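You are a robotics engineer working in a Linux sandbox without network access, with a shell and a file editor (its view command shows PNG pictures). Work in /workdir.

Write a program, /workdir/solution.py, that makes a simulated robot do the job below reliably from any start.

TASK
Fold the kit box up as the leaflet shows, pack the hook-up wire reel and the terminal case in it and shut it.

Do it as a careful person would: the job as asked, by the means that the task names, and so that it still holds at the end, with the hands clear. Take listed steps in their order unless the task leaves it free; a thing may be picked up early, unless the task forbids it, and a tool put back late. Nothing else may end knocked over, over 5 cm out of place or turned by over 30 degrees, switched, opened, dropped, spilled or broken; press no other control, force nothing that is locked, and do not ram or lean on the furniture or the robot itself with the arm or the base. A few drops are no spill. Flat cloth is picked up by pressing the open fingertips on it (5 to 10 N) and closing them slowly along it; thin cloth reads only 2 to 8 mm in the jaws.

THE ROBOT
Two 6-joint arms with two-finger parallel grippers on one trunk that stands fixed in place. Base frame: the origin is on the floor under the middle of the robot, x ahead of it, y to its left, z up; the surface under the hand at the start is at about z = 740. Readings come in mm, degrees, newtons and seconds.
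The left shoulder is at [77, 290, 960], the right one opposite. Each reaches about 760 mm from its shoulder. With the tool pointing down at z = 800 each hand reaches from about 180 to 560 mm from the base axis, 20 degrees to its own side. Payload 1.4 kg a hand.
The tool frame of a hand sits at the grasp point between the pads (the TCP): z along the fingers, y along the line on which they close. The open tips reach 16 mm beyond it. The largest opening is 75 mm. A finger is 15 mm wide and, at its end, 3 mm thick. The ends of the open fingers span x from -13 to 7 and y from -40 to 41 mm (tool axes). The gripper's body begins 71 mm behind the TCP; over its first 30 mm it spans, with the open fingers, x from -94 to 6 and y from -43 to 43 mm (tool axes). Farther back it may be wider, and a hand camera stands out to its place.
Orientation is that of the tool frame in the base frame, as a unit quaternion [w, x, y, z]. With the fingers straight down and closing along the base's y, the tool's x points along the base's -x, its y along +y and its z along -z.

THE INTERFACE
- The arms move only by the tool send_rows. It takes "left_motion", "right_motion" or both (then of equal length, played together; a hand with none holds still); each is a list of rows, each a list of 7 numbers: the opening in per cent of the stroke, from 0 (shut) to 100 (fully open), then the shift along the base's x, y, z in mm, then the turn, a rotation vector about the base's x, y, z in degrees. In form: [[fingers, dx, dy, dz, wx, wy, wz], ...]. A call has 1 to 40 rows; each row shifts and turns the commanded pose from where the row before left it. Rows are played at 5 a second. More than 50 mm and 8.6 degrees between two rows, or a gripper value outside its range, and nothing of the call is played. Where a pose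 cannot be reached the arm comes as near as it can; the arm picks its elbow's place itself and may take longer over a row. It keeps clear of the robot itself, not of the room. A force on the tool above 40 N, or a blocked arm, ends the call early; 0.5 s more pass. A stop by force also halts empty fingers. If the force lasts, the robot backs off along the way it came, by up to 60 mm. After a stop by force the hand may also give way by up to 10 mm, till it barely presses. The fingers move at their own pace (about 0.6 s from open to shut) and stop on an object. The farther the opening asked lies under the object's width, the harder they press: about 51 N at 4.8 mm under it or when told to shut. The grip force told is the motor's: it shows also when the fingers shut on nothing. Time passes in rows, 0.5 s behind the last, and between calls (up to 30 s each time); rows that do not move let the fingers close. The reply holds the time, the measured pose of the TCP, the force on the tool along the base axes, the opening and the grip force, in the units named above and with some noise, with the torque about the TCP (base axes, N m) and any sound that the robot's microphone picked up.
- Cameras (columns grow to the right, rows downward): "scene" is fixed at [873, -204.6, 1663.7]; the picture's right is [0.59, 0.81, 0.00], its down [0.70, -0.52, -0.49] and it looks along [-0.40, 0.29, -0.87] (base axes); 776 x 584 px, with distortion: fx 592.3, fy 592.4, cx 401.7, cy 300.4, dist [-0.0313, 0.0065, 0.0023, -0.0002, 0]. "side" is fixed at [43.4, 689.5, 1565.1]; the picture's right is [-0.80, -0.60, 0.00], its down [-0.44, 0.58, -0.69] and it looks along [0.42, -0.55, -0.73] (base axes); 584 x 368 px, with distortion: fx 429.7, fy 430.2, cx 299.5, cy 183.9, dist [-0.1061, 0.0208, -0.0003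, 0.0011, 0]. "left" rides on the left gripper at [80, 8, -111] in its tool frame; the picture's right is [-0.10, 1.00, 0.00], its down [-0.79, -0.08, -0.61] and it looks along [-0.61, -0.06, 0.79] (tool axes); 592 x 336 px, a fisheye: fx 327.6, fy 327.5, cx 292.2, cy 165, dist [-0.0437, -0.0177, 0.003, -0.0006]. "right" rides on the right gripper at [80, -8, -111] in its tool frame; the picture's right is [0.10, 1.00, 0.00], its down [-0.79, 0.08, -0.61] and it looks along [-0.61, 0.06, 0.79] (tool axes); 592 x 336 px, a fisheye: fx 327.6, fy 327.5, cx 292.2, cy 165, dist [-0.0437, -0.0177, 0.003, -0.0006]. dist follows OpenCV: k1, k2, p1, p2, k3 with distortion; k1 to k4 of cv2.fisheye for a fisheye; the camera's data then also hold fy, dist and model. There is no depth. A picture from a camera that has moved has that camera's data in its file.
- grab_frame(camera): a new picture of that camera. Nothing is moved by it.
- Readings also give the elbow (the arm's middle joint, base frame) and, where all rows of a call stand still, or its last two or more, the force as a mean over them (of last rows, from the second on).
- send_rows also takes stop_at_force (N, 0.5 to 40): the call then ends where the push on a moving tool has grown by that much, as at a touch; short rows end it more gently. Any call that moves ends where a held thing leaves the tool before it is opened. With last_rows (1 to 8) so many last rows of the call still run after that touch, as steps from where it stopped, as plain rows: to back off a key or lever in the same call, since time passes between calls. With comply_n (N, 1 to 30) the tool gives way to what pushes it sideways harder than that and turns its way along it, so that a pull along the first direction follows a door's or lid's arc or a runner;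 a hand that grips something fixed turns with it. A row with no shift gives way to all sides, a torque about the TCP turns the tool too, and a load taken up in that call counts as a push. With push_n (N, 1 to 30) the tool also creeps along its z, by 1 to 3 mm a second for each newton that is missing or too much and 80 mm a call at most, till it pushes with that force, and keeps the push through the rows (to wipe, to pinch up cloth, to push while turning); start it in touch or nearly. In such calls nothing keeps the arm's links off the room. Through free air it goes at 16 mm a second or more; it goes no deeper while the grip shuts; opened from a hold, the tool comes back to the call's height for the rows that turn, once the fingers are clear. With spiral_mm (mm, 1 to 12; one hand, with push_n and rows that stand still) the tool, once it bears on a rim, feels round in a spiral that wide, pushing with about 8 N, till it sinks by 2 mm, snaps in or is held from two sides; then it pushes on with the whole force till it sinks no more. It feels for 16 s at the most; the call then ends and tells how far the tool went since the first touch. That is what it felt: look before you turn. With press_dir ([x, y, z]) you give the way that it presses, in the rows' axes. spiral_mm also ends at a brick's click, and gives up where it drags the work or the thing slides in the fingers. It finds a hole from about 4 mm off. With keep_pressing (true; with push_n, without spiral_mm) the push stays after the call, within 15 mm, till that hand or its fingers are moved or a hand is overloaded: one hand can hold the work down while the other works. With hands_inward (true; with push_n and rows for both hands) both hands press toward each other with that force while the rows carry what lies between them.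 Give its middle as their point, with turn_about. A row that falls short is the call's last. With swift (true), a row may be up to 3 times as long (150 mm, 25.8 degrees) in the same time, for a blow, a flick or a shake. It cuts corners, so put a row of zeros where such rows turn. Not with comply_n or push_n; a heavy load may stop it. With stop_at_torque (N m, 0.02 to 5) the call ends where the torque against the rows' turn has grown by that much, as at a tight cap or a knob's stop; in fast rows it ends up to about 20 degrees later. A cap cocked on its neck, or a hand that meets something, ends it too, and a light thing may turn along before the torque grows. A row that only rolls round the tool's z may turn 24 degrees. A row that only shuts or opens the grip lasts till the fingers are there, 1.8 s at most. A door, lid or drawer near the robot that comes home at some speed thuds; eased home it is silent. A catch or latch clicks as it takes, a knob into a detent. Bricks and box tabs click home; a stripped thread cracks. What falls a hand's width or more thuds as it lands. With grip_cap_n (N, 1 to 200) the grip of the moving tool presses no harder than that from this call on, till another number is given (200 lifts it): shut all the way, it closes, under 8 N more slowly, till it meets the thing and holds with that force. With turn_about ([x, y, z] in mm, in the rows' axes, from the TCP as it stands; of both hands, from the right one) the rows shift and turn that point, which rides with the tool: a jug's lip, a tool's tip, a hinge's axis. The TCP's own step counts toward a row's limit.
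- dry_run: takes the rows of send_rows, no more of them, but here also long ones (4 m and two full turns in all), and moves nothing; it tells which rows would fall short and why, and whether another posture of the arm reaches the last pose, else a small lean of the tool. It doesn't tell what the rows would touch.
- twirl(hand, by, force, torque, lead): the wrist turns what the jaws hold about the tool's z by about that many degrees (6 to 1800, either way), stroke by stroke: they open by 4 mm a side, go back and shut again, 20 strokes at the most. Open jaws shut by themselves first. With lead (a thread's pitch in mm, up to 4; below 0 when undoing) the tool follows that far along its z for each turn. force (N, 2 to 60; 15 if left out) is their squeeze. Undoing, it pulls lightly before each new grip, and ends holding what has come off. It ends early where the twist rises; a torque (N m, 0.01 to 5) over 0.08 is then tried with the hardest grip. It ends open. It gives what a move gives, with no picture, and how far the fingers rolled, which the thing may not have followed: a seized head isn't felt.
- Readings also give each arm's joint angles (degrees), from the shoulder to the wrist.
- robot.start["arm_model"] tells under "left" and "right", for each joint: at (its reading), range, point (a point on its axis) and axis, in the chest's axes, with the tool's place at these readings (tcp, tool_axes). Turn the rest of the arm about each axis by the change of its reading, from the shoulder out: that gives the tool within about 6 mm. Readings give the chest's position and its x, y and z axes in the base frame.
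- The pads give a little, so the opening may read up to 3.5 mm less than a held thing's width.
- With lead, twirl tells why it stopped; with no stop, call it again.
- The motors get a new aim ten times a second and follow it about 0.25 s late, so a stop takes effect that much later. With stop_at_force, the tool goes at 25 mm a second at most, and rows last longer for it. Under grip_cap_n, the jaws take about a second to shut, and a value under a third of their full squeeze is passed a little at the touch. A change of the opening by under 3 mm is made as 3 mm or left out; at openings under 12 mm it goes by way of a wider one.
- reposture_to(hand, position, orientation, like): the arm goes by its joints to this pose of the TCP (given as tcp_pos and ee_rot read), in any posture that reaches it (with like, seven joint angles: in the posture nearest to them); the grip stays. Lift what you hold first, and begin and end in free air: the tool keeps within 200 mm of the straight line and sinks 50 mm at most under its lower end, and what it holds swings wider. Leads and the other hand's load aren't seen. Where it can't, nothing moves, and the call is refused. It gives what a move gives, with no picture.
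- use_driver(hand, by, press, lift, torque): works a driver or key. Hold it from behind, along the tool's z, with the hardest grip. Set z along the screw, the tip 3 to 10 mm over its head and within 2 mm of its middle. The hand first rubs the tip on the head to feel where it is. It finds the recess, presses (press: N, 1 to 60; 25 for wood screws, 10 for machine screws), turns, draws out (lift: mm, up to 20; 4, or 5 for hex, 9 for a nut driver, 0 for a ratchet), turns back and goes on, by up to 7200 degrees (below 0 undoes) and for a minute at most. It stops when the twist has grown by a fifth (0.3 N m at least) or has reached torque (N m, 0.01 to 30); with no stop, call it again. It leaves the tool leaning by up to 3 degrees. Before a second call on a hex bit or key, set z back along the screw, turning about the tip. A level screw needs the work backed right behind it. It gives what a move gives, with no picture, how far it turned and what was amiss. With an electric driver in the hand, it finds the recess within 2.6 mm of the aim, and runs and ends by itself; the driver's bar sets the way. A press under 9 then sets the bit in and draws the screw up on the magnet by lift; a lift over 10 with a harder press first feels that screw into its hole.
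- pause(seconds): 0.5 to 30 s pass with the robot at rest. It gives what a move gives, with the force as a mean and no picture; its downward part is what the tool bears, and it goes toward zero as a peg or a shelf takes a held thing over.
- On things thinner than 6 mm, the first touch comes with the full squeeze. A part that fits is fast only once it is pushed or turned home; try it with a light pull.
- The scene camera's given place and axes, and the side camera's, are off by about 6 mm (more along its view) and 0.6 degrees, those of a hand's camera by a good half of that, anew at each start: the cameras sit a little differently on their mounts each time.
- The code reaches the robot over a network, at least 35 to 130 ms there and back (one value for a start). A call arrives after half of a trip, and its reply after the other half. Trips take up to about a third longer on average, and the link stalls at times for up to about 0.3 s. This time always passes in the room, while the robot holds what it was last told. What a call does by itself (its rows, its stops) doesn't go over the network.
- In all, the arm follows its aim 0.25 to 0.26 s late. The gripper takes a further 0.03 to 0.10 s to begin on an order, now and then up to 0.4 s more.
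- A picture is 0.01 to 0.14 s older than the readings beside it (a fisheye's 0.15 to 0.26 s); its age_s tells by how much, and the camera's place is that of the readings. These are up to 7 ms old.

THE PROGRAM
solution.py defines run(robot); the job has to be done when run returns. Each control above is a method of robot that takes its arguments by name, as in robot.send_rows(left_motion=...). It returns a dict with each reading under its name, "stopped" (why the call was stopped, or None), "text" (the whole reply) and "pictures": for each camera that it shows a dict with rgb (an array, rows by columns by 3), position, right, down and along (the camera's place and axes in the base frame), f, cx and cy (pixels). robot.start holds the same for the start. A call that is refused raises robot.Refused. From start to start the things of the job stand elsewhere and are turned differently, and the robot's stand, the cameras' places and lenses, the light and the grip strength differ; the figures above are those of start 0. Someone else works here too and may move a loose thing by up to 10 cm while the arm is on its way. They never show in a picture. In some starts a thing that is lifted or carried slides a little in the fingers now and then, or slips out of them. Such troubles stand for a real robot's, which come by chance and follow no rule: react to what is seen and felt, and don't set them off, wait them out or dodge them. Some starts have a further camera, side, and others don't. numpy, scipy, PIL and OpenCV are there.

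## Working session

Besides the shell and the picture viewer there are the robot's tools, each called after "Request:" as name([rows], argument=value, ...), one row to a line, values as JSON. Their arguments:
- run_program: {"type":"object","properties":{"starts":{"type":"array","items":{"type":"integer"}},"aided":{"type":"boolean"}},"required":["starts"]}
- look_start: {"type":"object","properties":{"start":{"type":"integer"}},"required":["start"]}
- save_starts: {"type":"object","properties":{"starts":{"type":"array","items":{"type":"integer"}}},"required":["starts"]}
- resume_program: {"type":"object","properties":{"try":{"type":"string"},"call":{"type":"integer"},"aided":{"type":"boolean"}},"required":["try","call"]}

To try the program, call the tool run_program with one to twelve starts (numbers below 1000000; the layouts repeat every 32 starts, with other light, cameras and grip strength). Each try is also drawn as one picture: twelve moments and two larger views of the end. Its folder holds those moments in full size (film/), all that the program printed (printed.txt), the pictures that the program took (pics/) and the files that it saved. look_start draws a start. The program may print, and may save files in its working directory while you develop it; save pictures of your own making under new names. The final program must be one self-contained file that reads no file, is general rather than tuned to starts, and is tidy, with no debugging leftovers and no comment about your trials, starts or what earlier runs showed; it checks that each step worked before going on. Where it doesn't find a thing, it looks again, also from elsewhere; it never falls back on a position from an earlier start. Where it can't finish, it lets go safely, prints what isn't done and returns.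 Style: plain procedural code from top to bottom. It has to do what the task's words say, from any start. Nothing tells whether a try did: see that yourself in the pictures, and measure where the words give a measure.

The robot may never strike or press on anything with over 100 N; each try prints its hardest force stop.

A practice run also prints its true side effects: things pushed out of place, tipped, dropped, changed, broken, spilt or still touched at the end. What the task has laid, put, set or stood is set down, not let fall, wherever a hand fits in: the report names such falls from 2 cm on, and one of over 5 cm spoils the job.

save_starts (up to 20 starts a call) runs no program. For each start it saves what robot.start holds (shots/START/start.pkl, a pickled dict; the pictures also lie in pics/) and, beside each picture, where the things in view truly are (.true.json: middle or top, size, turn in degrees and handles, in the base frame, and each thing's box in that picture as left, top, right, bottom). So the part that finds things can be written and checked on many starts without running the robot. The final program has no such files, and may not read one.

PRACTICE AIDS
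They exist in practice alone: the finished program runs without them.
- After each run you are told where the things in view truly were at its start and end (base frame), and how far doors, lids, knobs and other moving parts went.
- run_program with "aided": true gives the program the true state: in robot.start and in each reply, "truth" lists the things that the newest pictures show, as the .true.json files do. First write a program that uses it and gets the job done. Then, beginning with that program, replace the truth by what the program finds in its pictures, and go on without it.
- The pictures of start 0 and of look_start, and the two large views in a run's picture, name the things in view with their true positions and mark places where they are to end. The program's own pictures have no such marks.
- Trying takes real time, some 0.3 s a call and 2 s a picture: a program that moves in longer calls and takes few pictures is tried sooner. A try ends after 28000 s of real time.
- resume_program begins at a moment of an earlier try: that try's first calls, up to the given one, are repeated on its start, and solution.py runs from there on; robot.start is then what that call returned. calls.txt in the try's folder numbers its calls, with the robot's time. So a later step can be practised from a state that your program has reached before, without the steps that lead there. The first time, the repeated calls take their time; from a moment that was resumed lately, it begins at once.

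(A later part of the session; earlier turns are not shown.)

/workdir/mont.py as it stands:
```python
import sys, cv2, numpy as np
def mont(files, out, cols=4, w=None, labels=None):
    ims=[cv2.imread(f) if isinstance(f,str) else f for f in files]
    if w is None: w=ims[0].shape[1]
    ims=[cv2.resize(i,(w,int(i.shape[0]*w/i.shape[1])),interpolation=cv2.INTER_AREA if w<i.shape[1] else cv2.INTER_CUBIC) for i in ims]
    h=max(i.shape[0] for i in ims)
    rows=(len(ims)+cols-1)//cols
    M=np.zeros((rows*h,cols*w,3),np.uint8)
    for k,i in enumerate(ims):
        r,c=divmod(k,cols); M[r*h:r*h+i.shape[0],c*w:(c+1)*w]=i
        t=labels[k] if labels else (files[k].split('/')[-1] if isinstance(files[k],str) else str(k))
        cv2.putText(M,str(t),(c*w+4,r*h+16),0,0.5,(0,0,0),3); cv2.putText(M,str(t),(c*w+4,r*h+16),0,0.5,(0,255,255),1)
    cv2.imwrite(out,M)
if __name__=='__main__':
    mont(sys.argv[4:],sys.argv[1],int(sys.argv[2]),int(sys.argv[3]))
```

View /workdir/v/a.png

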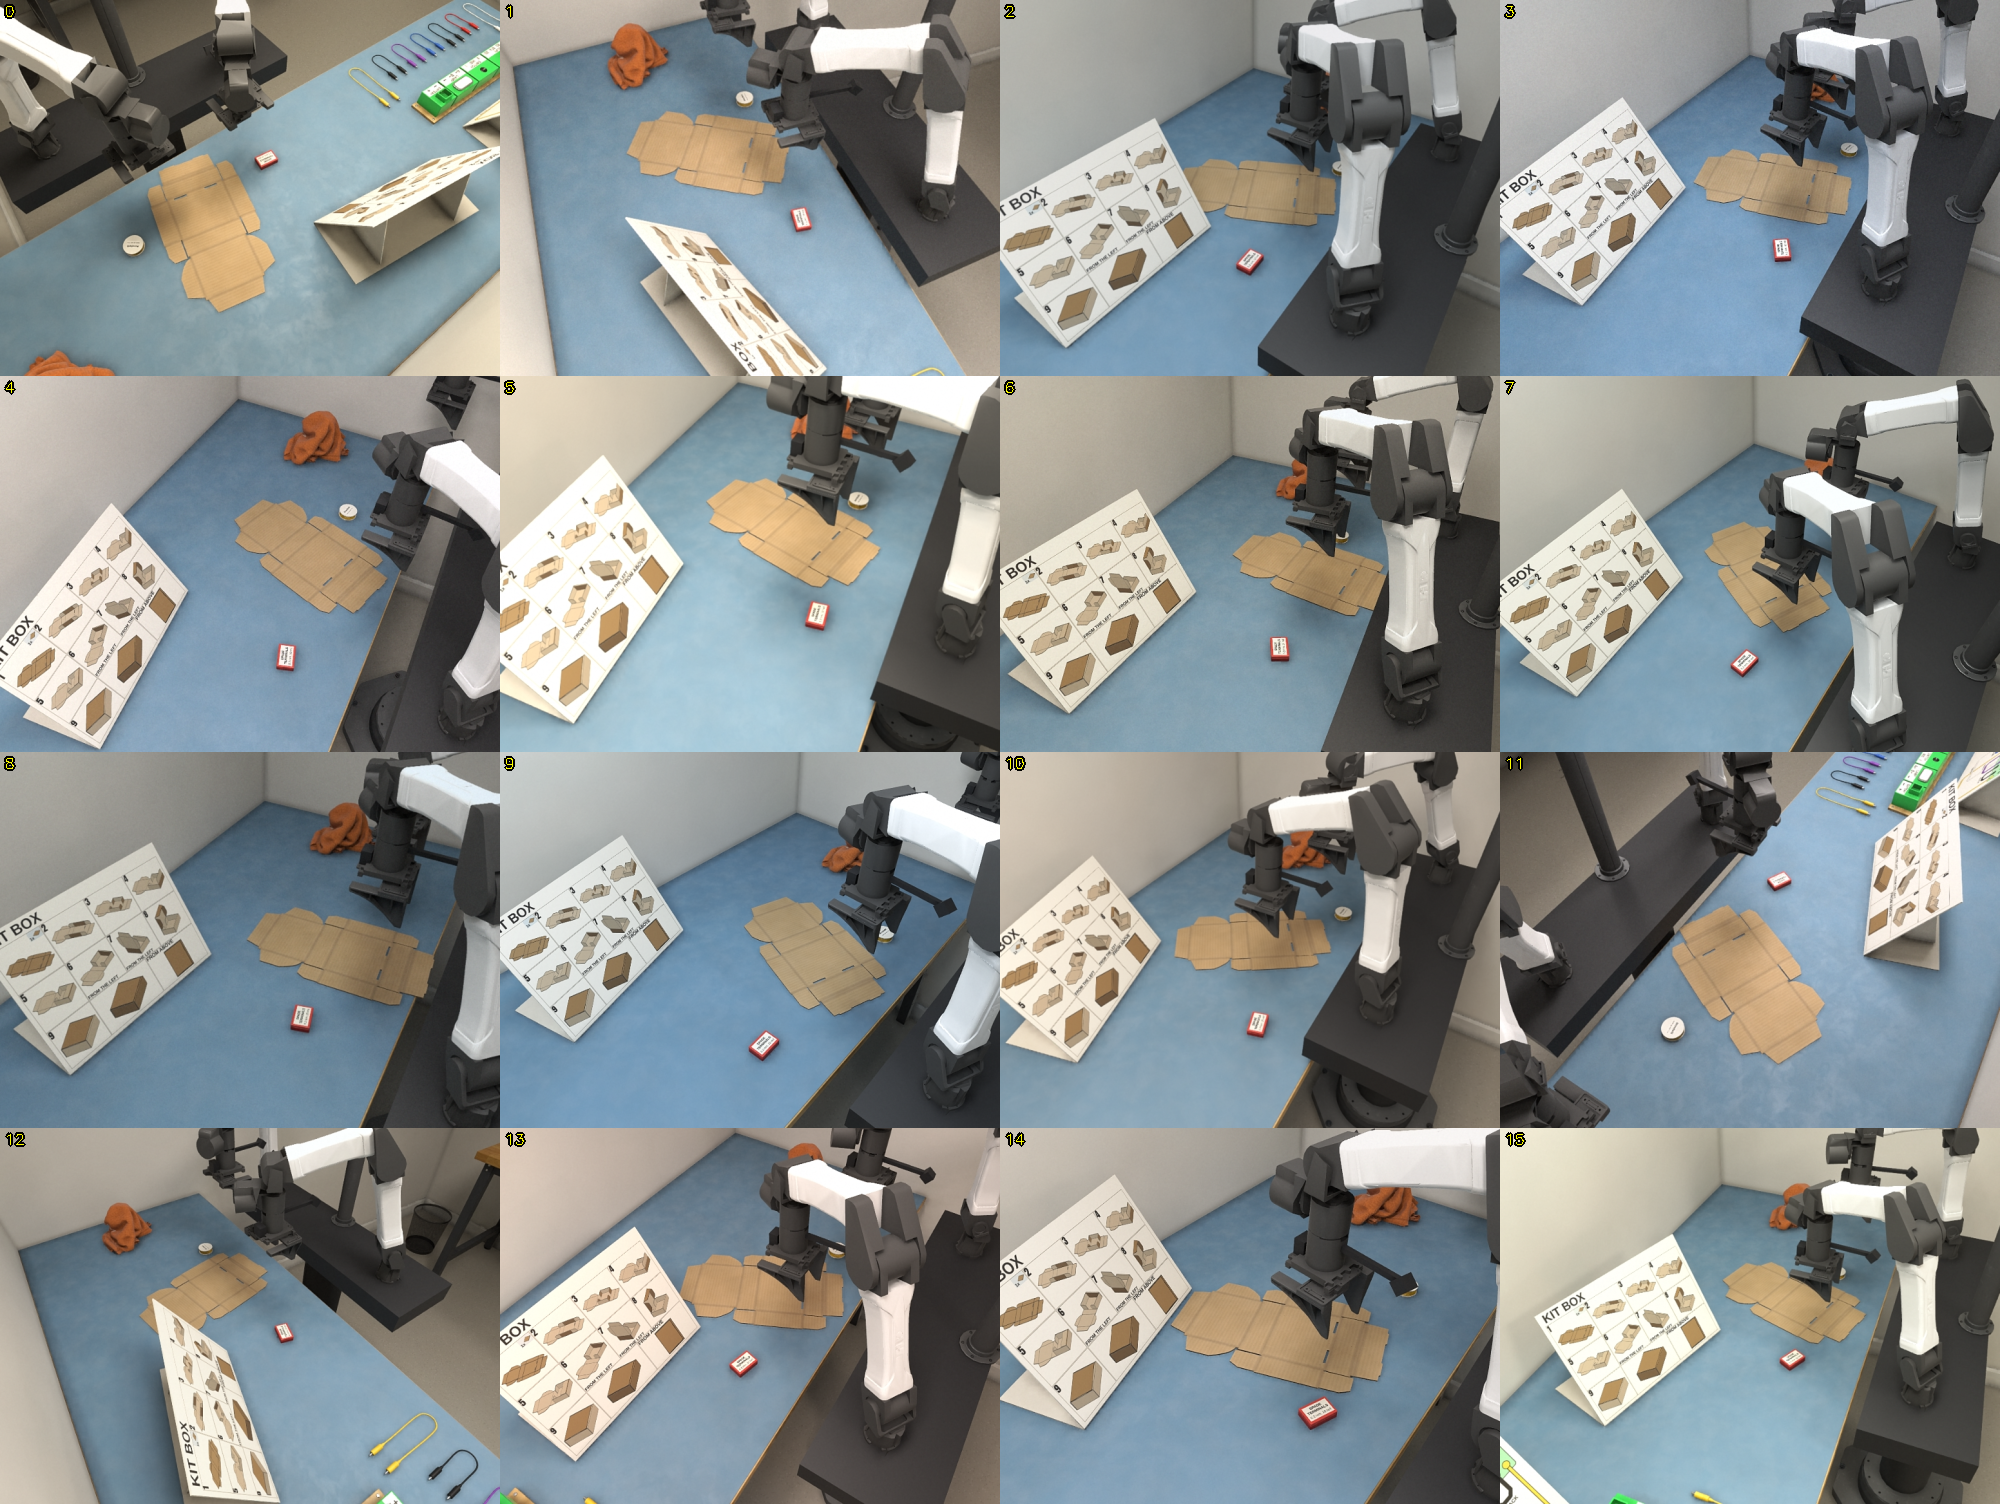

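View /workdir/v/b.png

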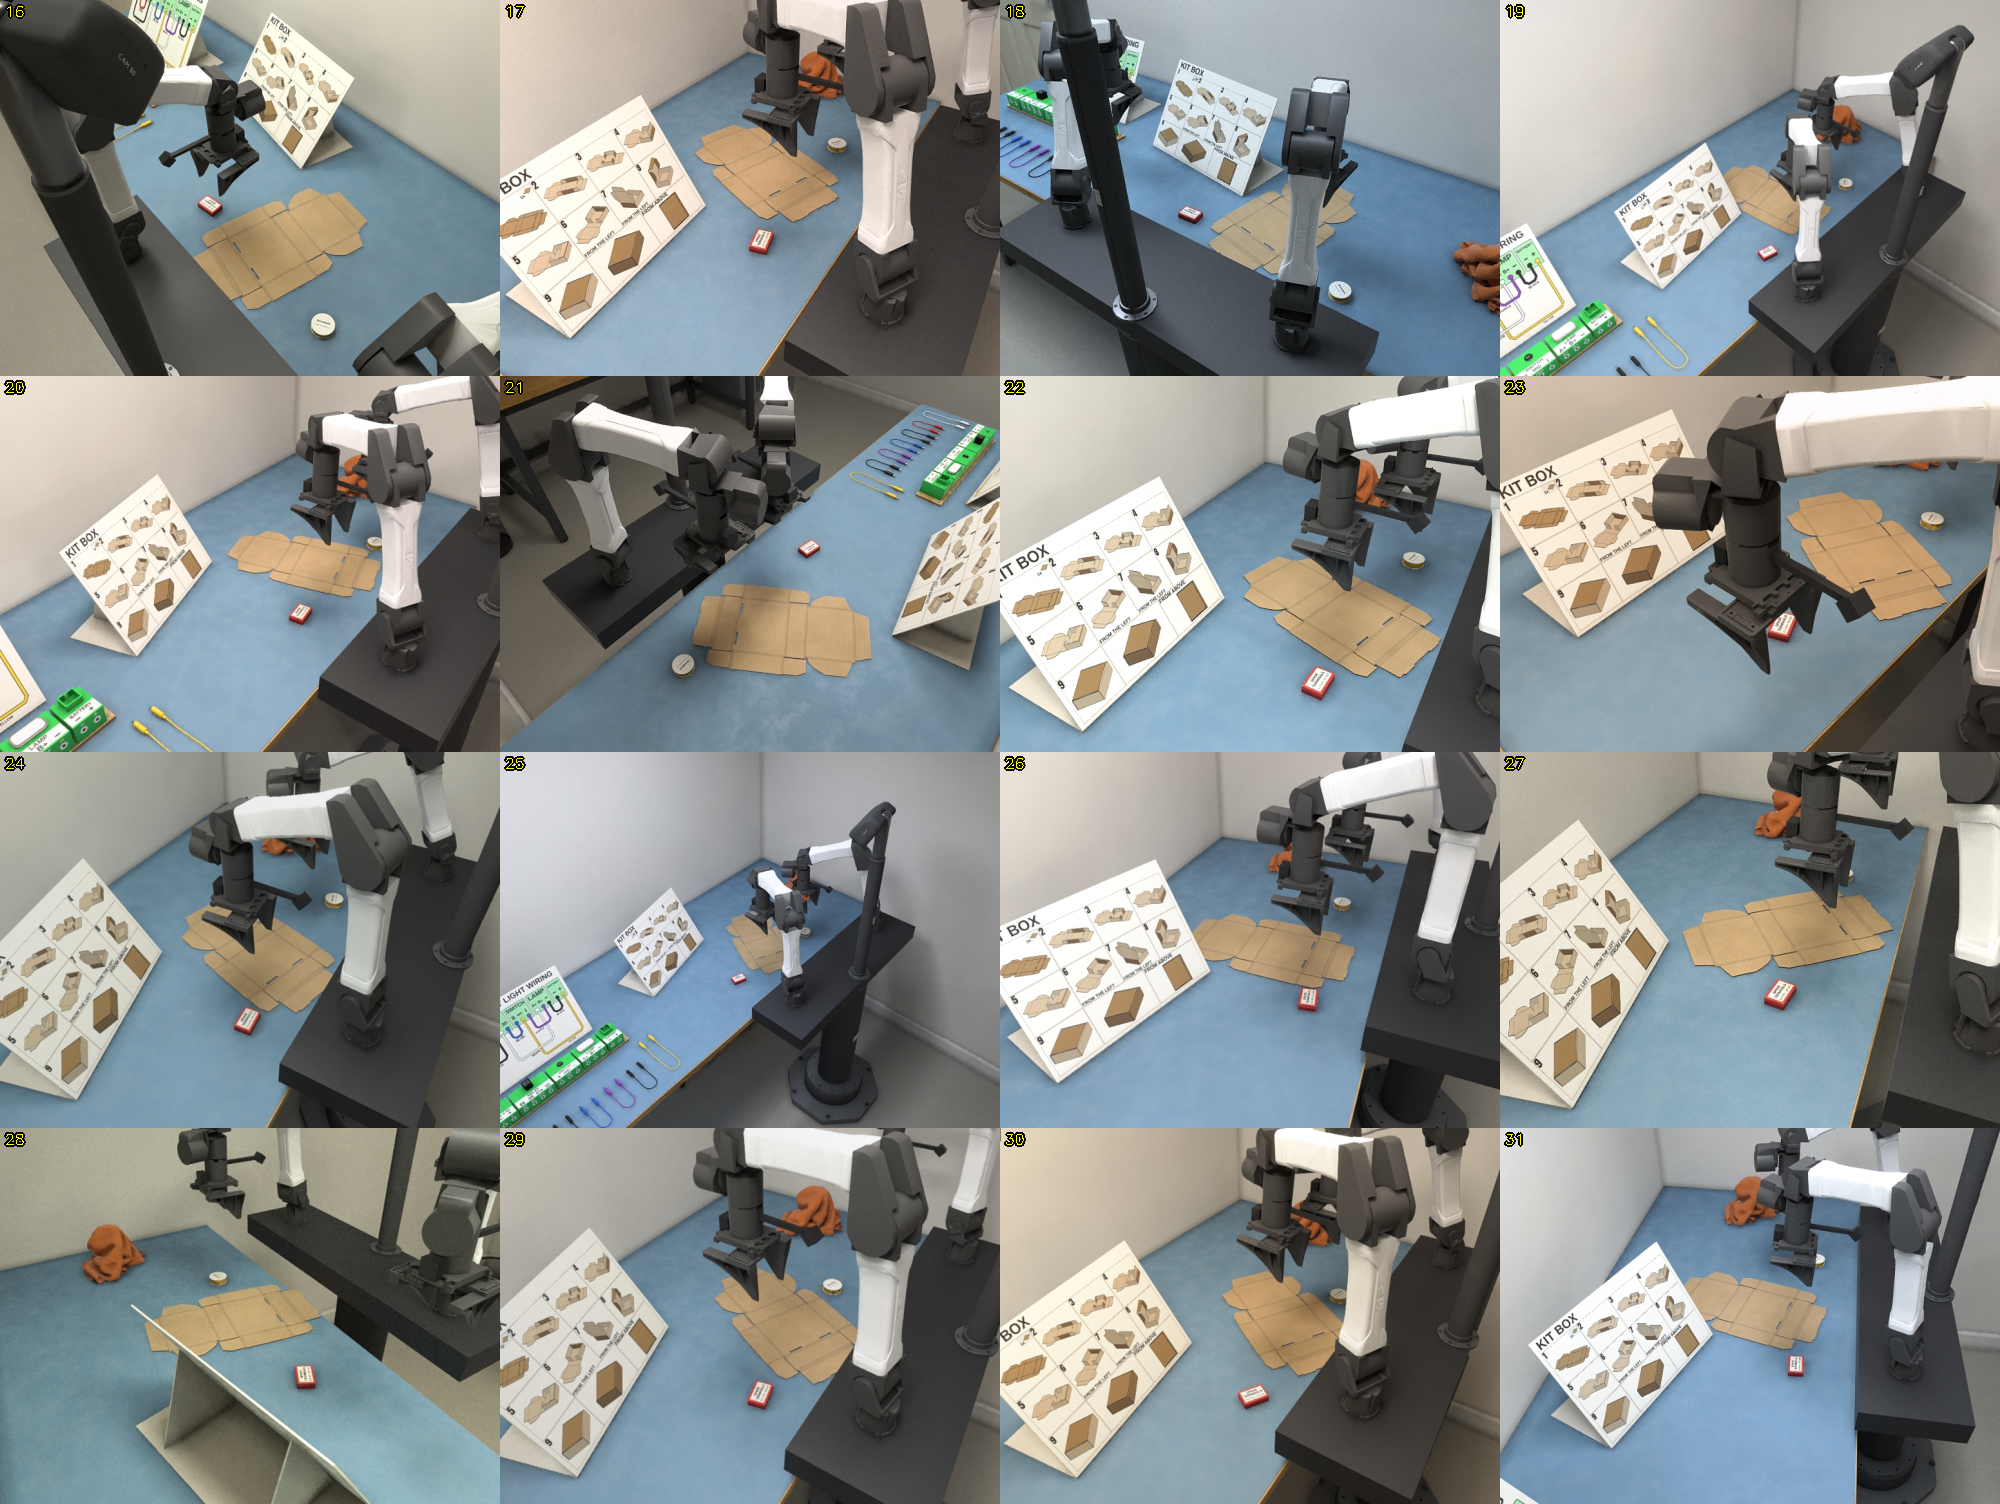

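```bash
cd /workdir; python3 -c "
import cv2,numpy as np
im=cv2.imread('shots/22/pics/000_scene.png');print(im.shape)
cv2.imwrite('v/a.png',cv2.resize(im[130:570,0:380],None,fx=3,fy=3,interpolation=cv2.INTER_CUBIC))
im=cv2.imread('shots/14/pics/000_scene.png');print(im.shape)
cv2.imwrite('v/b.png',cv2.resize(im,None,fx=2,fy=2,interpolation=cv2.INTER_CUBIC))
"
```

```text
(584, 776, 3)
(584, 776, 3)
```

View /workdir/v/a.png

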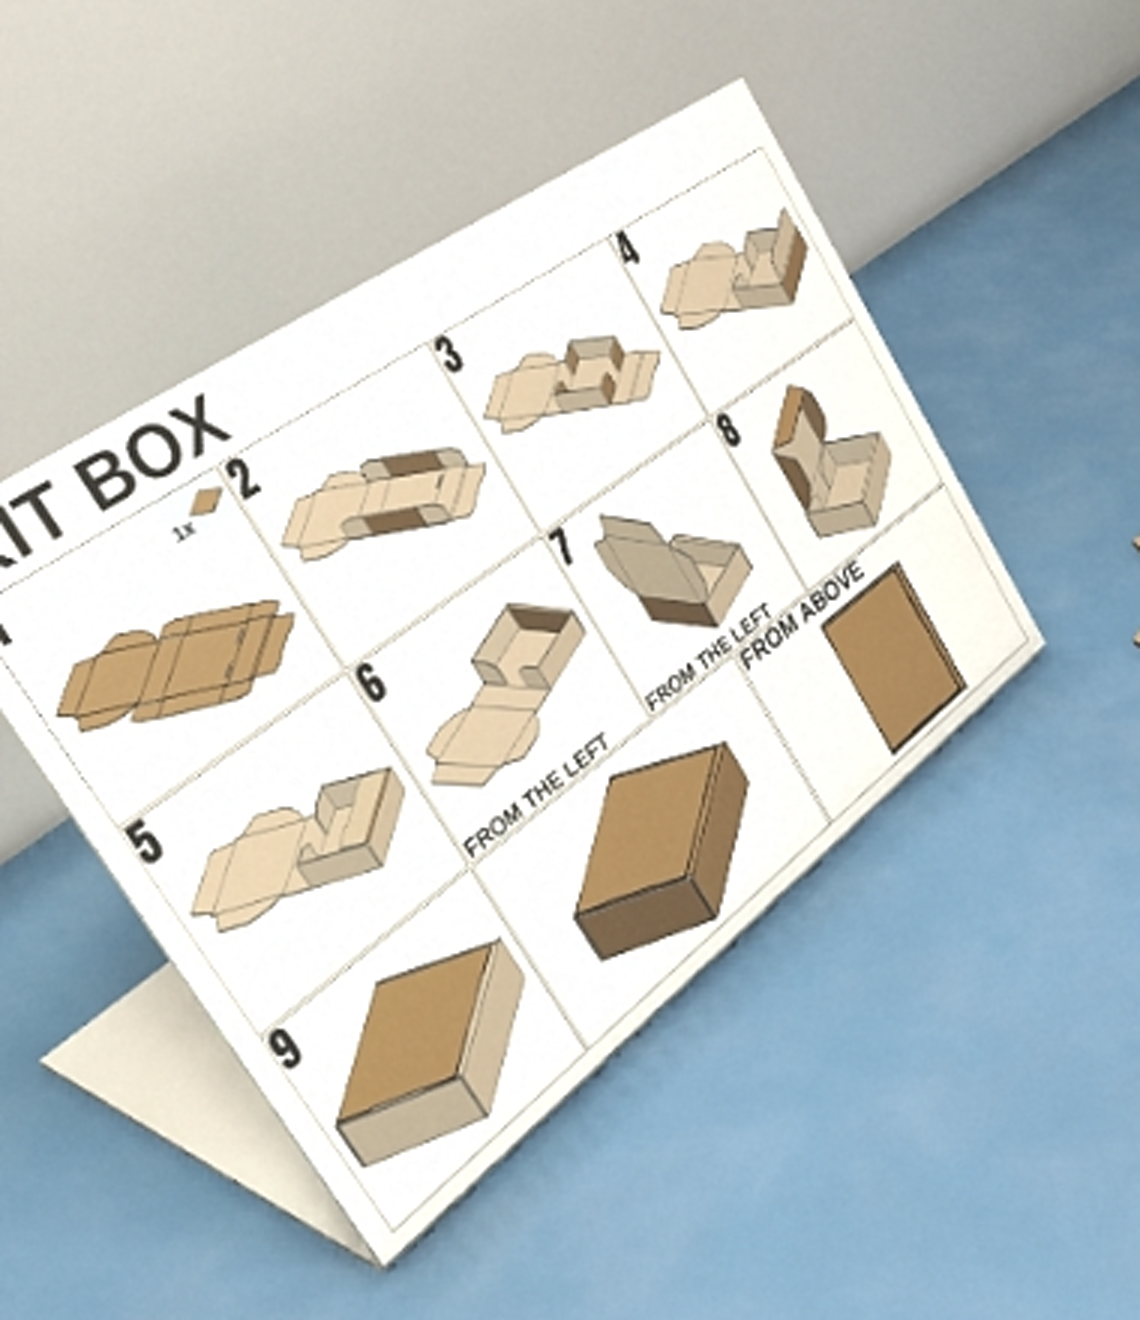

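View /workdir/v/b.png

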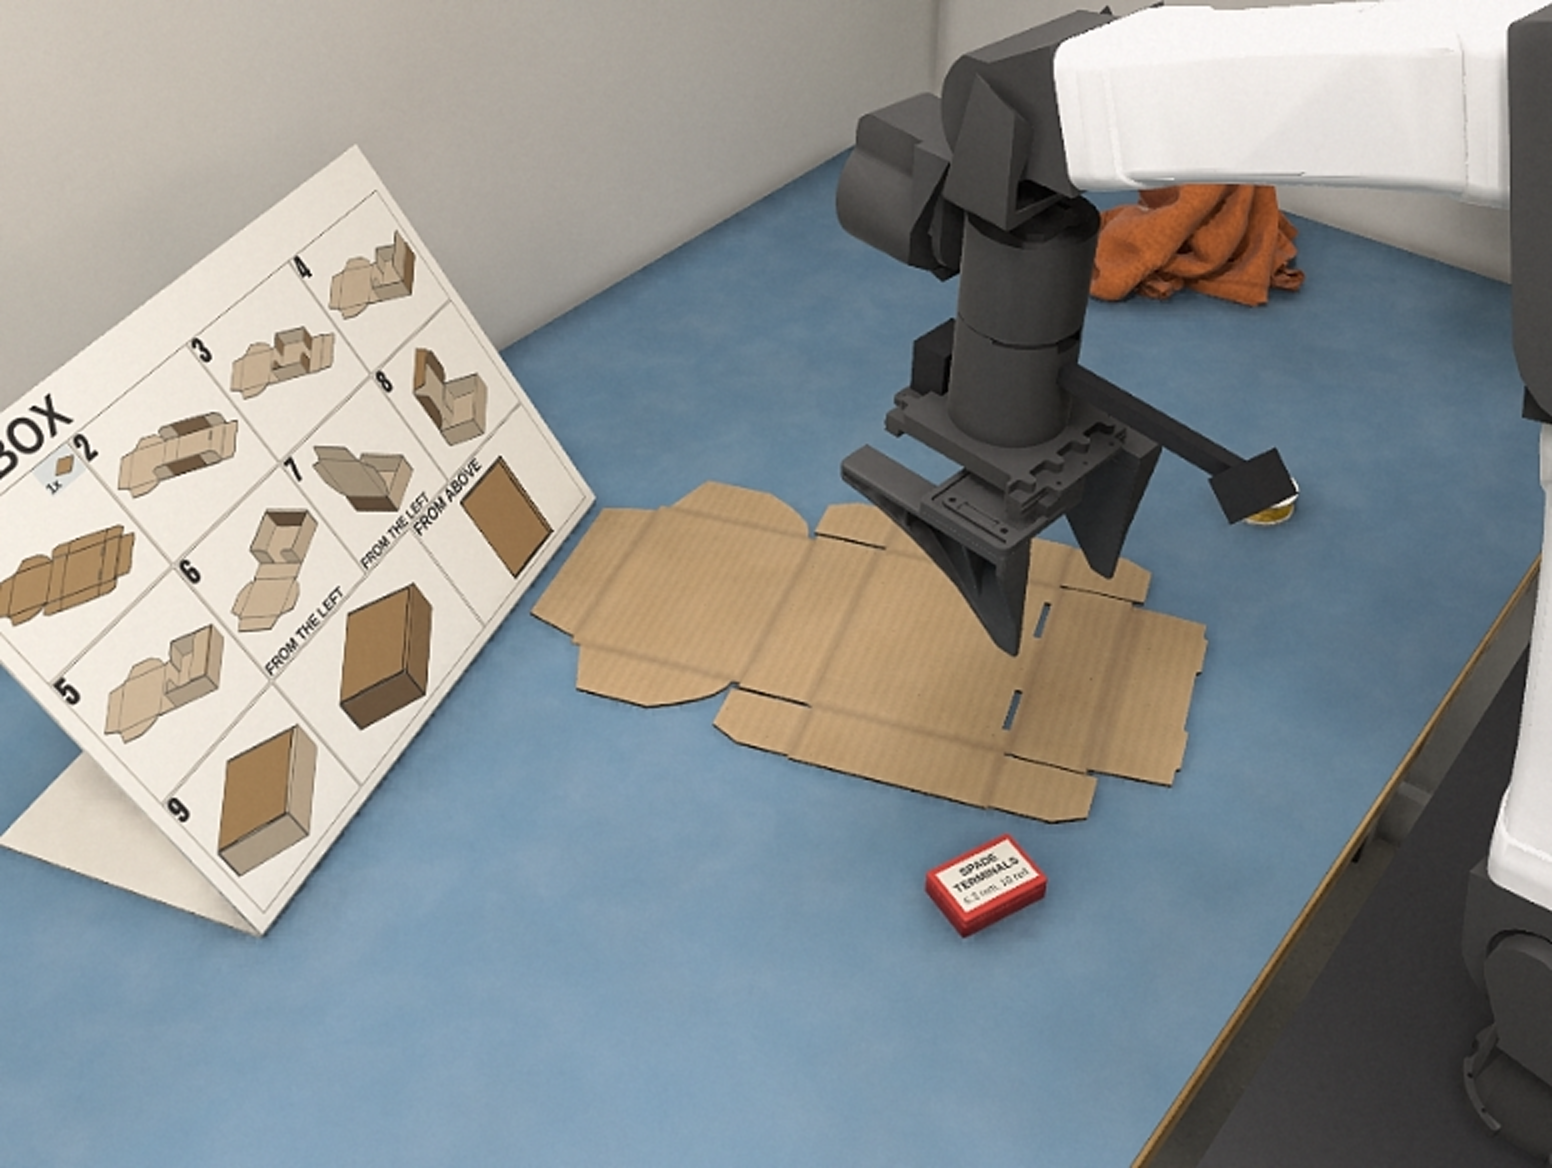

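```bash
cd /workdir; cat > geo.py <<'E'
import json,glob,numpy as np,collections
acc=collections.defaultdict(lambda: collections.defaultdict(list))
poses={}
for i in range(32):
    T={}
    for f in glob.glob(f'shots/{i}/pics/*.true.json'):
        for t in json.load(open(f))['things']: T[t['name']]=t
    b=T['kit box']; a=np.radians(b['yaw']+90); c=np.array(b['centre'])
    # refine angle
    if 'kit box lid' in T and 'kit box inner wall' in T:
        d=np.array(T['kit box lid']['pivot'])-np.array(T['kit box inner wall']['pivot']); a=np.arctan2(d[1],d[0])
    R=np.array([[np.cos(a),-np.sin(a),0],[np.sin(a),np.cos(a),0],[0,0,1]])
    poses[i]=(c[0],c[1],np.degrees(a))
    for n,t in T.items():
        if 'kit box' in n:
            for k in ('centre','pivot','top'):
                if k in t: acc[n][k].append(R.T@(np.array(t[k])-c))
            if 'handles' in t: acc[n]['handle'].append(R.T@(np.array(t['handles'][0])-c))
            if 'axis' in t: acc[n]['axis'].append(R.T@np.array(t['axis']))
for n in acc:
    print(n,len(list(acc[n].values())[0]),{k:np.round(np.mean(v,0),1).tolist() for k,v in acc[n].items()})
json.dump(poses,open('poses.json','w'))
E
python3 geo.py
cat > cam.py <<'E'
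import numpy as np, cv2
def project(cam,P):
    P=np.atleast_2d(np.asarray(P,float))-np.asarray(cam['position'])
    x=P@np.asarray(cam['right']);y=P@np.asarray(cam['down']);z=P@np.asarray(cam['along'])
    k=cam['dist']
    if cam['model']=='fisheye':
        r=np.hypot(x,y)+1e-9; th=np.arctan2(r,z); t2=th*th
        d=th*(1+t2*(k[0]+t2*(k[1]+t2*(k[2]+t2*k[3])))); a=x/r*d;b=y/r*d
    else:
        x=x/z;y=y/z;r2=x*x+y*y;s=1+r2*(k[0]+r2*(k[1]+r2*k[4]))
        a=x*s+2*k[2]*x*y+k[3]*(r2+2*x*x); b=y*s+k[2]*(r2+2*y*y)+2*k[3]*x*y
    return np.stack([cam['f']*a+cam['cx'],cam['fy']*b+cam['cy']],-1)
def rect(cam,rgb,pose,ur,vr,s=3,z=743):
    a=np.radians(pose[2]);u=np.arange(ur[0],ur[1],1/s);v=np.arange(vr[1],vr[0],-1/s)
    U,V=np.meshgrid(u,v)
    P=np.stack([pose[0]+U*np.cos(a)-V*np.sin(a),pose[1]+U*np.sin(a)+V*np.cos(a),U*0+z],-1)
    p=project(cam,P.reshape(-1,3)).reshape(*U.shape,2).astype(np.float32)
    return cv2.remap(rgb,p[...,0],p[...,1],cv2.INTER_CUBIC)
E
python3 -c "
from cam import *
import pickle,json
P=json.load(open('poses.json'))
o=[]
for i in (21,4):
    d=pickle.load(open(f'shots/{i}/start.pkl','rb'));c=d['pictures']['scene']
    im=rect(c,c['rgb'],P[str(i)],(-200,310),(-150,150),3)[...,::-1].copy()
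    for u in range(-200,310,20):
        cv2.line(im,((u+200)*3,0),((u+200)*3,12),(0,0,0));cv2.putText(im,str(u),((u+200)*3-10,26),0,0.4,(0,0,0))
    o.append(im)
cv2.imwrite('v/a.png',np.vstack(o))
"
```

```text
kit box 32 {'centre': [0.0, 0.0, 0.0]}
kit box inside 32 {'top': [1.6, 0.1, 2.0]}
kit box right front ear 32 {'centre': [-92.5, -105.4, 0.0], 'pivot': [-63.4, -106.1, 0.0], 'handle': [-115.3, -101.2, 0.0], 'axis': [-0.0, 1.0, 0.0]}
kit box left front ear 29 {'centre': [-92.5, 105.6, 0.0], 'pivot': [-63.3, 106.3, 0.0], 'handle': [-115.3, 95.8, 0.0], 'axis': [-0.0, 1.0, 0.0]}
kit box right side 32 {'centre': [-0.1, -105.6, 0.0], 'pivot': [-0.2, -81.6, 0.0], 'axis': [-1.0, -0.0, 0.0]}
kit box front wall 32 {'centre': [-90.9, 0.0, 0.0], 'pivot': [-66.7, 0.1, 0.0], 'axis': [-0.0, 1.0, 0.0]}
kit box wall top 32 {'centre': [-118.2, 0.1, 0.0], 'pivot': [-114.7, 0.0, 0.0], 'axis': [-0.0, 1.0, 0.0]}
kit box inner wall 32 {'centre': [-145.3, 0.1, 0.0], 'pivot': [-121.5, 0.1, 0.0], 'handle': [-160.8, 0.1, 0.0], 'axis': [-0.0, 1.0, 0.0]}
kit box left side 31 {'centre': [-0.0, 105.7, 0.0], 'pivot': [-0.1, 81.5, 0.0], 'axis': [1.0, -0.0, 0.0]}
kit box right back ear 30 {'centre': [90.1, -105.5, 0.0], 'pivot': [63.0, -106.2, 0.0], 'handle': [110.5, -101.2, 0.0], 'axis': [0.0, -1.0, 0.0]}
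kit box back wall 32 {'centre': [90.7, -0.0, 0.0], 'pivot': [66.6, -0.0, 0.0], 'axis': [0.0, -1.0, 0.0]}
kit box left back ear 30 {'centre': [90.2, 105.5, 0.0], 'pivot': [63.3, 106.2, 0.0], 'handle': [110.6, 95.7, 0.0], 'axis': [-0.0, -1.0, 0.0]}
kit box right lid wing 19 {'centre': [178.9, -95.0, 0.0], 'pivot': [176.2, -77.1, 0.0], 'handle': [190.1, -109.2, 0.0], 'axis': [-1.0, 0.0, 0.0]}
kit box lid 23 {'centre': [176.2, -0.1, 0.0], 'pivot': [114.4, -0.0, 0.0], 'axis': [-0.0, -1.0, 0.0]}
kit box left lid wing 14 {'centre': [179.2, 94.9, 0.0], 'pivot': [176.3, 77.0, 0.0], 'handle': [190.3, 109.0, 0.0], 'axis': [1.0, 0.0, 0.0]}
kit box lid flap 2 {'centre': [257.1, -0.9, 0.0], 'pivot': [237.6, -0.9, 0.0], 'handle': [269.6, -0.9, 0.0], 'axis': [-0.0, -1.0, 0.0]}
```

View /workdir/v/a.png

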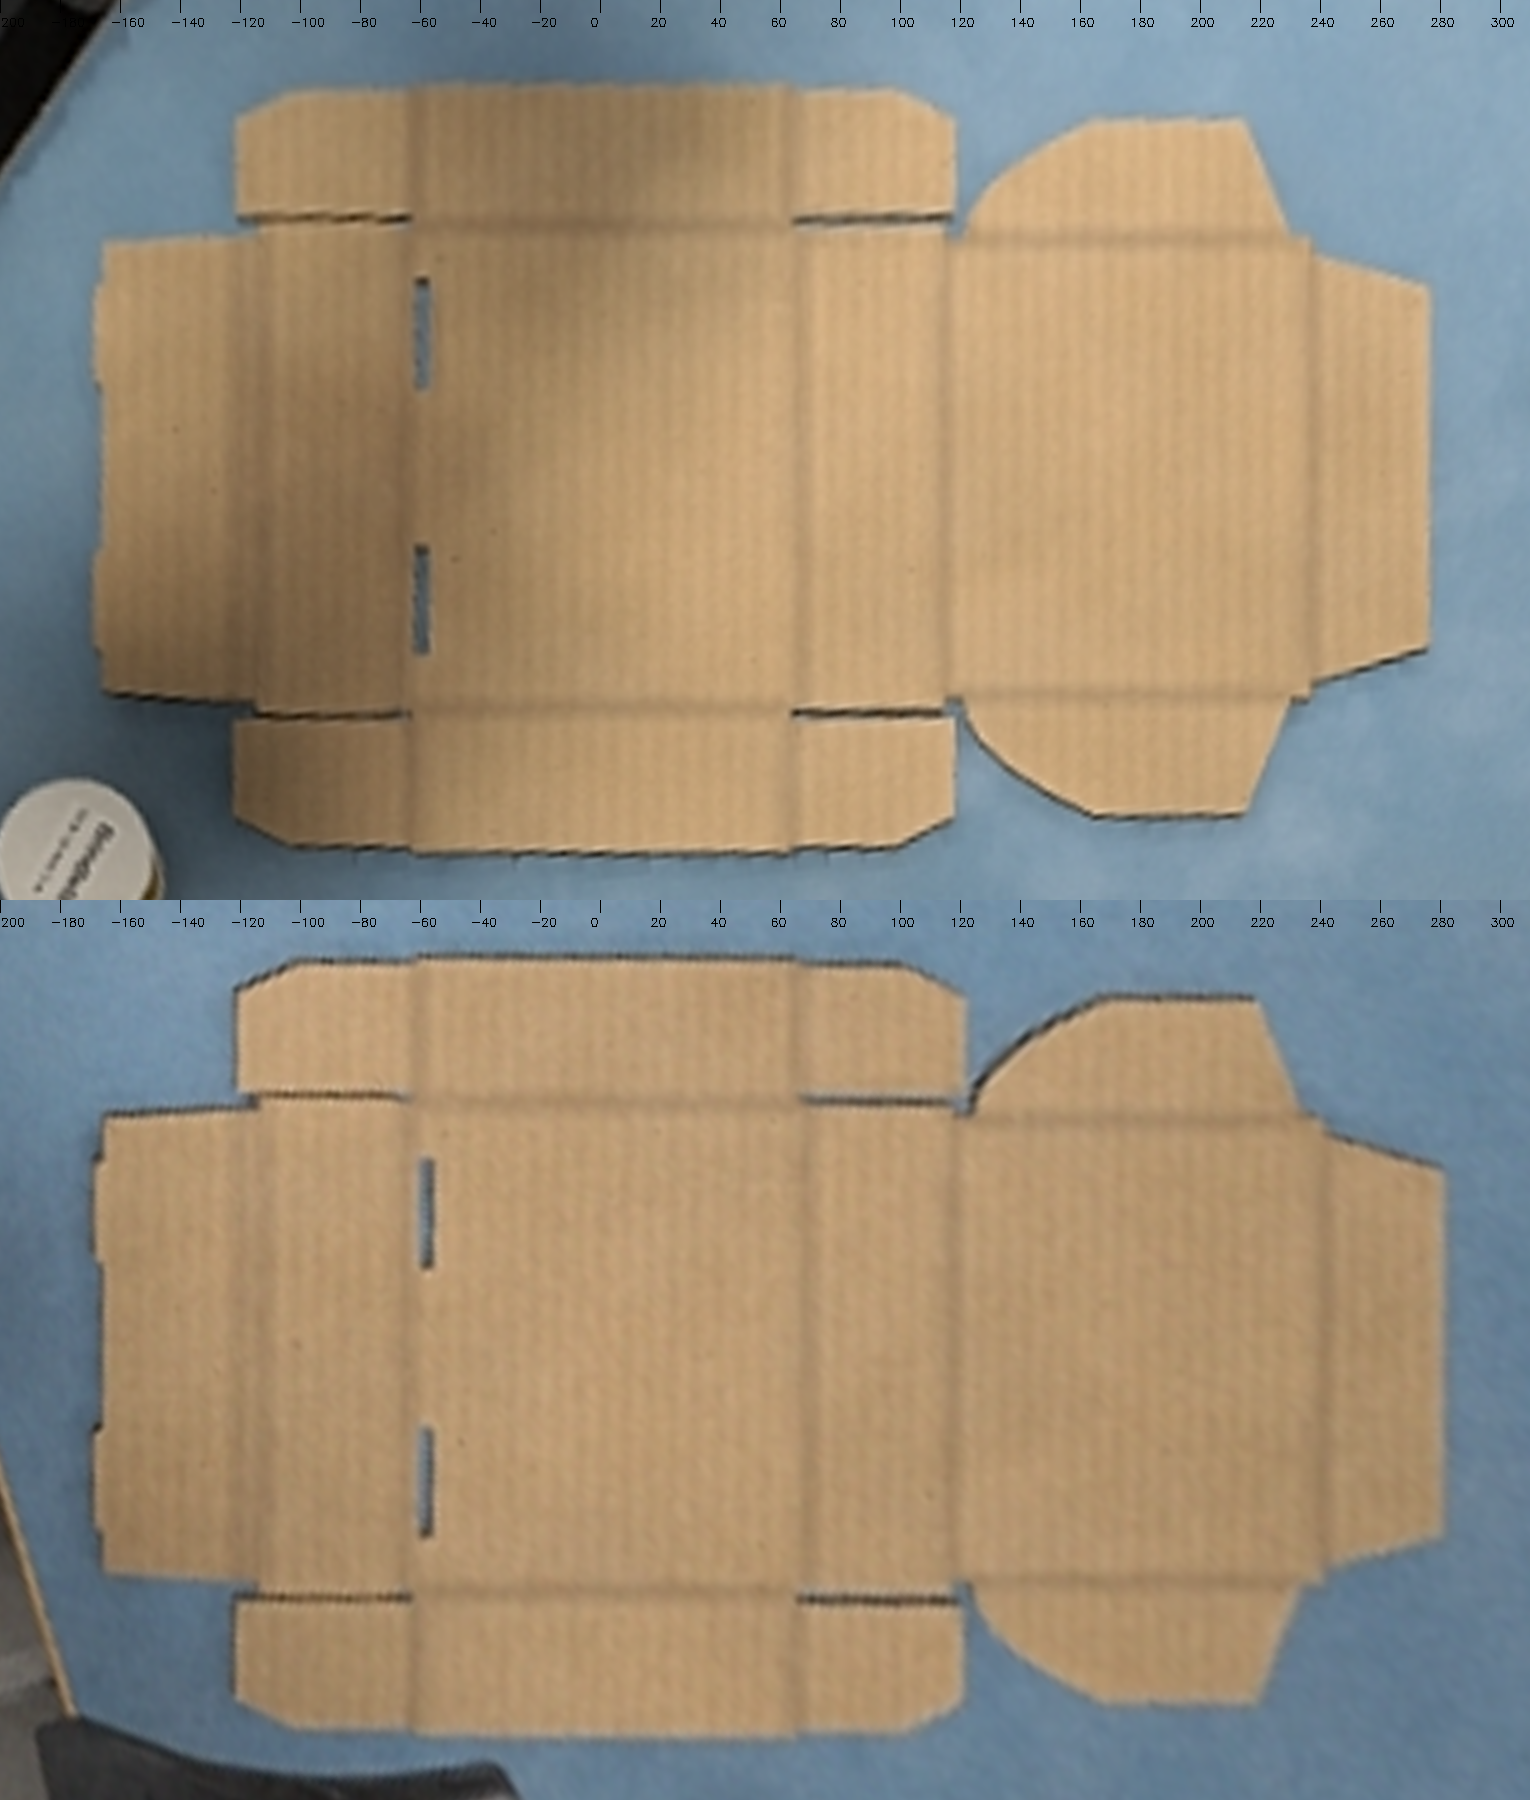

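```bash
cd /workdir
cat > solution.py <<'E'
import time, os, sys
import numpy as np
def run(robot):
    print(os.getcwd(), __file__, os.listdir('.'), os.path.exists('/workdir/cam.py'))
    s=robot.start
    print([k for k in s])
    t=time.time()
    r=robot.send_rows(left_motion=[[100,10,0,-10,0,0,0]]*5)
    print(time.time()-t, r['text'], list(r['pictures']), [k for k in r]); t=time.time()
    r=robot.send_rows(left_motion=[[100,0,0,0,0,0,0]]*3)
    print(time.time()-t, r['left_tcp_pos'], r['left_ee_rot']); t=time.time()
    r=robot.send_rows(left_motion=[[100,-10,0,10,0,0,0]]*5)
    print(time.time()-t, r['left_tcp_pos'], r['left_ee_rot']); t=time.time()
    for k in range(6):
        r=robot.send_rows(left_motion=[[100,1,0,0,0,0,0]])
        print(time.time()-t, r['time'], r['left_tcp_pos'], r['left_ee_rot'], r['left_contact_force']); t=time.time()
    r=robot.grab_frame(camera='scene')
    print(time.time()-t, r['text'], list(r['pictures']), [k for k in r]); t=time.time()
    print(len(r.get('truth',[])), type(r.get('truth')))
    r=robot.dry_run(left_motion=[[100,500,0,0,0,0,0]])
    print(r)
E
```

```text
(no output)
```

Request:
run_program(starts=[4], aided=true)

```text
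start 4: the program ran to its end; ended at 9 s after 11 calls; force stops 0; side effects: none; picture: runs/003_start4/film.png
truly, at the start (base frame, mm): kit box middle [457.0, -38.0, 741.0], turned -107.0 degrees; hook-up wire reel middle [452.0, -239.0, 749.0], turned -101.0 degrees; kit box inside top [458.0, -38.0, 743.0], turned -107.0 degrees; terminal case middle [416.0, 273.0, 749.0], turned -70.0 degrees; kit box inner wall middle [318.0, 5.0, 741.0], turned to 0.0 degrees (shut 90.0, open 0.0); kit box wall top middle [344.0, -3.0, 741.0], turned to -0.0 degrees (shut 90.0, open 0.0); kit box front wall middle [370.0, -11.0, 741.0], turned to -0.0 degrees (shut 90.0, open 0.0); kit box left front ear middle [399.0, 90.0, 741.0], turned to -0.0 degrees (shut 90.0, open 0.0); kit box right front ear middle [337.0, -112.0, 741.0], turned to -0.0 degrees (shut 90.0, open 0.0); kit box left side middle [488.0, 63.0, 741.0], turned to -0.0 degrees (shut 90.0, open 0.0); kit box right side middle [426.0, -139.0, 741.0], turned to -0.0 degrees (shut 90.0, open 0.0); kit box back wall middle [544.0, -65.0, 741.0], turned to -0.0 degrees (shut 90.0, open 0.0); kit box left back ear middle [574.0, 36.0, 741.0], turned to 0.0 degrees (shut 90.0, open 0.0); kit box right back ear middle [512.0, -165.0, 741.0], turned to 0.0 degrees (shut 90.0, open 0.0)
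truly, at the end (base frame, mm): kit box middle [457.0, -38.0, 741.0], turned -107.0 degrees; hook-up wire reel middle [452.0, -239.0, 749.0], turned -101.0 degrees; kit box inside top [458.0, -38.0, 743.0], turned -107.0 degrees; terminal case middle [416.0, 273.0, 749.0], turned -70.0 degrees; kit box inner wall middle [318.0, 5.0, 741.0], turned to 0.0 degrees (shut 90.0, open 0.0); kit box wall top middle [344.0, -3.0, 741.0], turned to -0.0 degrees (shut 90.0, open 0.0); kit box front wall middle [370.0, -11.0, 741.0], turned to -0.0 degrees (shut 90.0, open 0.0); kit box left front ear middle [399.0, 90.0, 741.0], turned to -0.0 degrees (shut 90.0, open 0.0); kit box right front ear middle [337.0, -112.0, 741.0], turned to -0.0 degrees (shut 90.0, open 0.0); kit box left side middle [488.0, 63.0, 741.0], turned to -0.0 degrees (shut 90.0, open 0.0); kit box right side middle [426.0, -139.0, 741.0], turned to -0.0 degrees (shut 90.0, open 0.0); kit box back wall middle [544.0, -65.0, 741.0], turned to -0.0 degrees (shut 90.0, open 0.0); kit box left back ear middle [574.0, 36.0, 741.0], turned to 0.0 degrees (shut 90.0, open 0.0); kit box right back ear middle [512.0, -165.0, 741.0], turned to 0.0 degrees (shut 90.0, open 0.0)
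truly, parts that move: kit box inner wall turns from 90 (shut) to 0 (open) degrees: 0 at the start, 0 to 0 on the way, 0 at the end; kit box wall top turns from 90 (shut) to 0 (open) degrees: -0 at the start, -0 to -0 on the way, -0 at the end; kit box front wall turns from 90 (shut) to 0 (open) degrees: -0 at the start, -0 to -0 on the way, -0 at the end; kit box left front ear turns from 90 (shut) to 0 (open) degrees: -0 at the start, -0 to -0 on the way, -0 at the end; kit box right front ear turns from 90 (shut) to 0 (open) degrees: -0 at the start, -0 to -0 on the way, -0 at the end; kit box left side turns from 90 (shut) to 0 (open) degrees: -0 at the start, -0 to -0 on the way, -0 at the end; kit box right side turns from 90 (shut) to 0 (open) degrees: -0 at the start, -0 to -0 on the way, -0 at the end; kit box back wall turns from 90 (shut) to 0 (open) degrees: -0 at the start, -0 to -0 on the way, -0 at the end
 741.0], 'size': [163.0, 133.0, 3.0], 'yaw': -107.0, 'tilt': 0, 'foot_top_z': [740.0, 743.0]}, {'name': 'hook-up wire reel', 'centre': [452.0, -239.0, 749.0], 'size': [52.0, 52.0, 18.0], 'yaw': -101.0, 'tilt': 0, 'foot_top_z': [740.0, 758.0]}, {'name': 'kit box inside', 'top': [458.0, -38.0, 743.0], 'size': [136.0, 96.0], 'yaw': -107.0}, {'name': 'terminal case', 'centre': [416.0, 273.0, 749.0], 'size': [58.0, 40.0, 18.0], 'yaw': -70.0, 'tilt': 0, 'foot_top_z': [740.0, 758.0]}, {'name': 'kit box inner wall', 'centre': [318.0, 5.0, 741.0], 'handles': [[303.0, 9.0, 741.0]], 'moves': 'turns', 'axis': [0.29, 0.96, 0.0], 'pivot': [341.0, -2.0, 741.0], 'now': 0.0, 'shut_open': [90.0, 0.0]}, {'name': 'kit box wall top', 'centre': [344.0, -3.0, 741.0], 'moves': 'turns', 'axis': [0.29, 0.96, 0.0], 'pivot': [347.0, -4.0, 741.0], 'now': -0.0, 'shut_open': [90.0, 0.0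]}, {'name': 'kit box front wall', 'centre': [370.0, -11.0, 741.0], 'moves': 'turns', 'axis': [0.29, 0.96, 0.0], 'pivot': [393.0, -18.0, 741.0], 'now': -0.0, 'shut_open': [90.0, 0.0]}, {'name': 'kit box left front ear', 'centre': [399.0, 90.0, 741.0], 'handles': [[375.0, 87.0, 741.0]], 'moves': 'turns', 'axis': [0.29, 0.96, 0.0], 'pivot': [428.0, 82.0, 741.0], 'now': -0.0, 'shut_open': [90.0, 0.0]}, {'name': 'kit box right front ear', 'centre': [337.0, -112.0, 741.0], 'handles': [[317.0, -101.0, 741.0]], 'moves': 'turns', 'axis': [0.29, 0.96, 0.0], 'pivot': [365.0, -121.0, 741.0], 'now': -0.0, 'shut_open': [90.0, 0.0]}, {'name': 'kit box left side', 'centre': [488.0, 63.0, 741.0], 'moves': 'turns', 'axis': [0.96, -0.29, 0.0], 'pivot': [481.0, 40.0, 741.0], 'now': -0.0, 'shut_open': [90.0, 0.0]}, {'name': 'kit box right side', 'centre': [426.0, -139.0, 741.0], 'moves': 'turns', 'axis': [-0.96, 0.29, 0.0], 'pivot': [433.0, -116.0, 741.0], 'now': -0.0, 'shut_open': [90.0, 0.0]}, {'name': 'kit box back wall', 'centre': [544.0, -65.0, 741.0], 'moves': 'turns', 'axis': [-0.29, -0.96, 0.0], 'pivot': [520.0, -57.0, 741.0], 'now': -0.0, 'shut_open': [90.0, 0.0]}, {'name': 'kit box left back ear', 'centre': [574.0, 36.0, 741.0], 'handles': [[591.0, 21.0, 741.0]], 'moves': 'turns', 'axis': [-0.29, -0.96, 0.0], 'pivot': [548.0, 45.0, 741.0], 'now': 0.0, 'shut_open': [90.0, 0.0]}, {'name': 'kit box right back ear', 'centre': [512.0, -165.0, 741.0], 'handles': [[533.0, -167.0, 741.0]], 'moves': 'turns', 'axis': [-0.29, -0.96, 0.0], 'pivot': [486.0, -158.0, 741.0], 'now': 0.0, 'shut_open': [90.0, 0.0]}], 'pictures': {}}
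```

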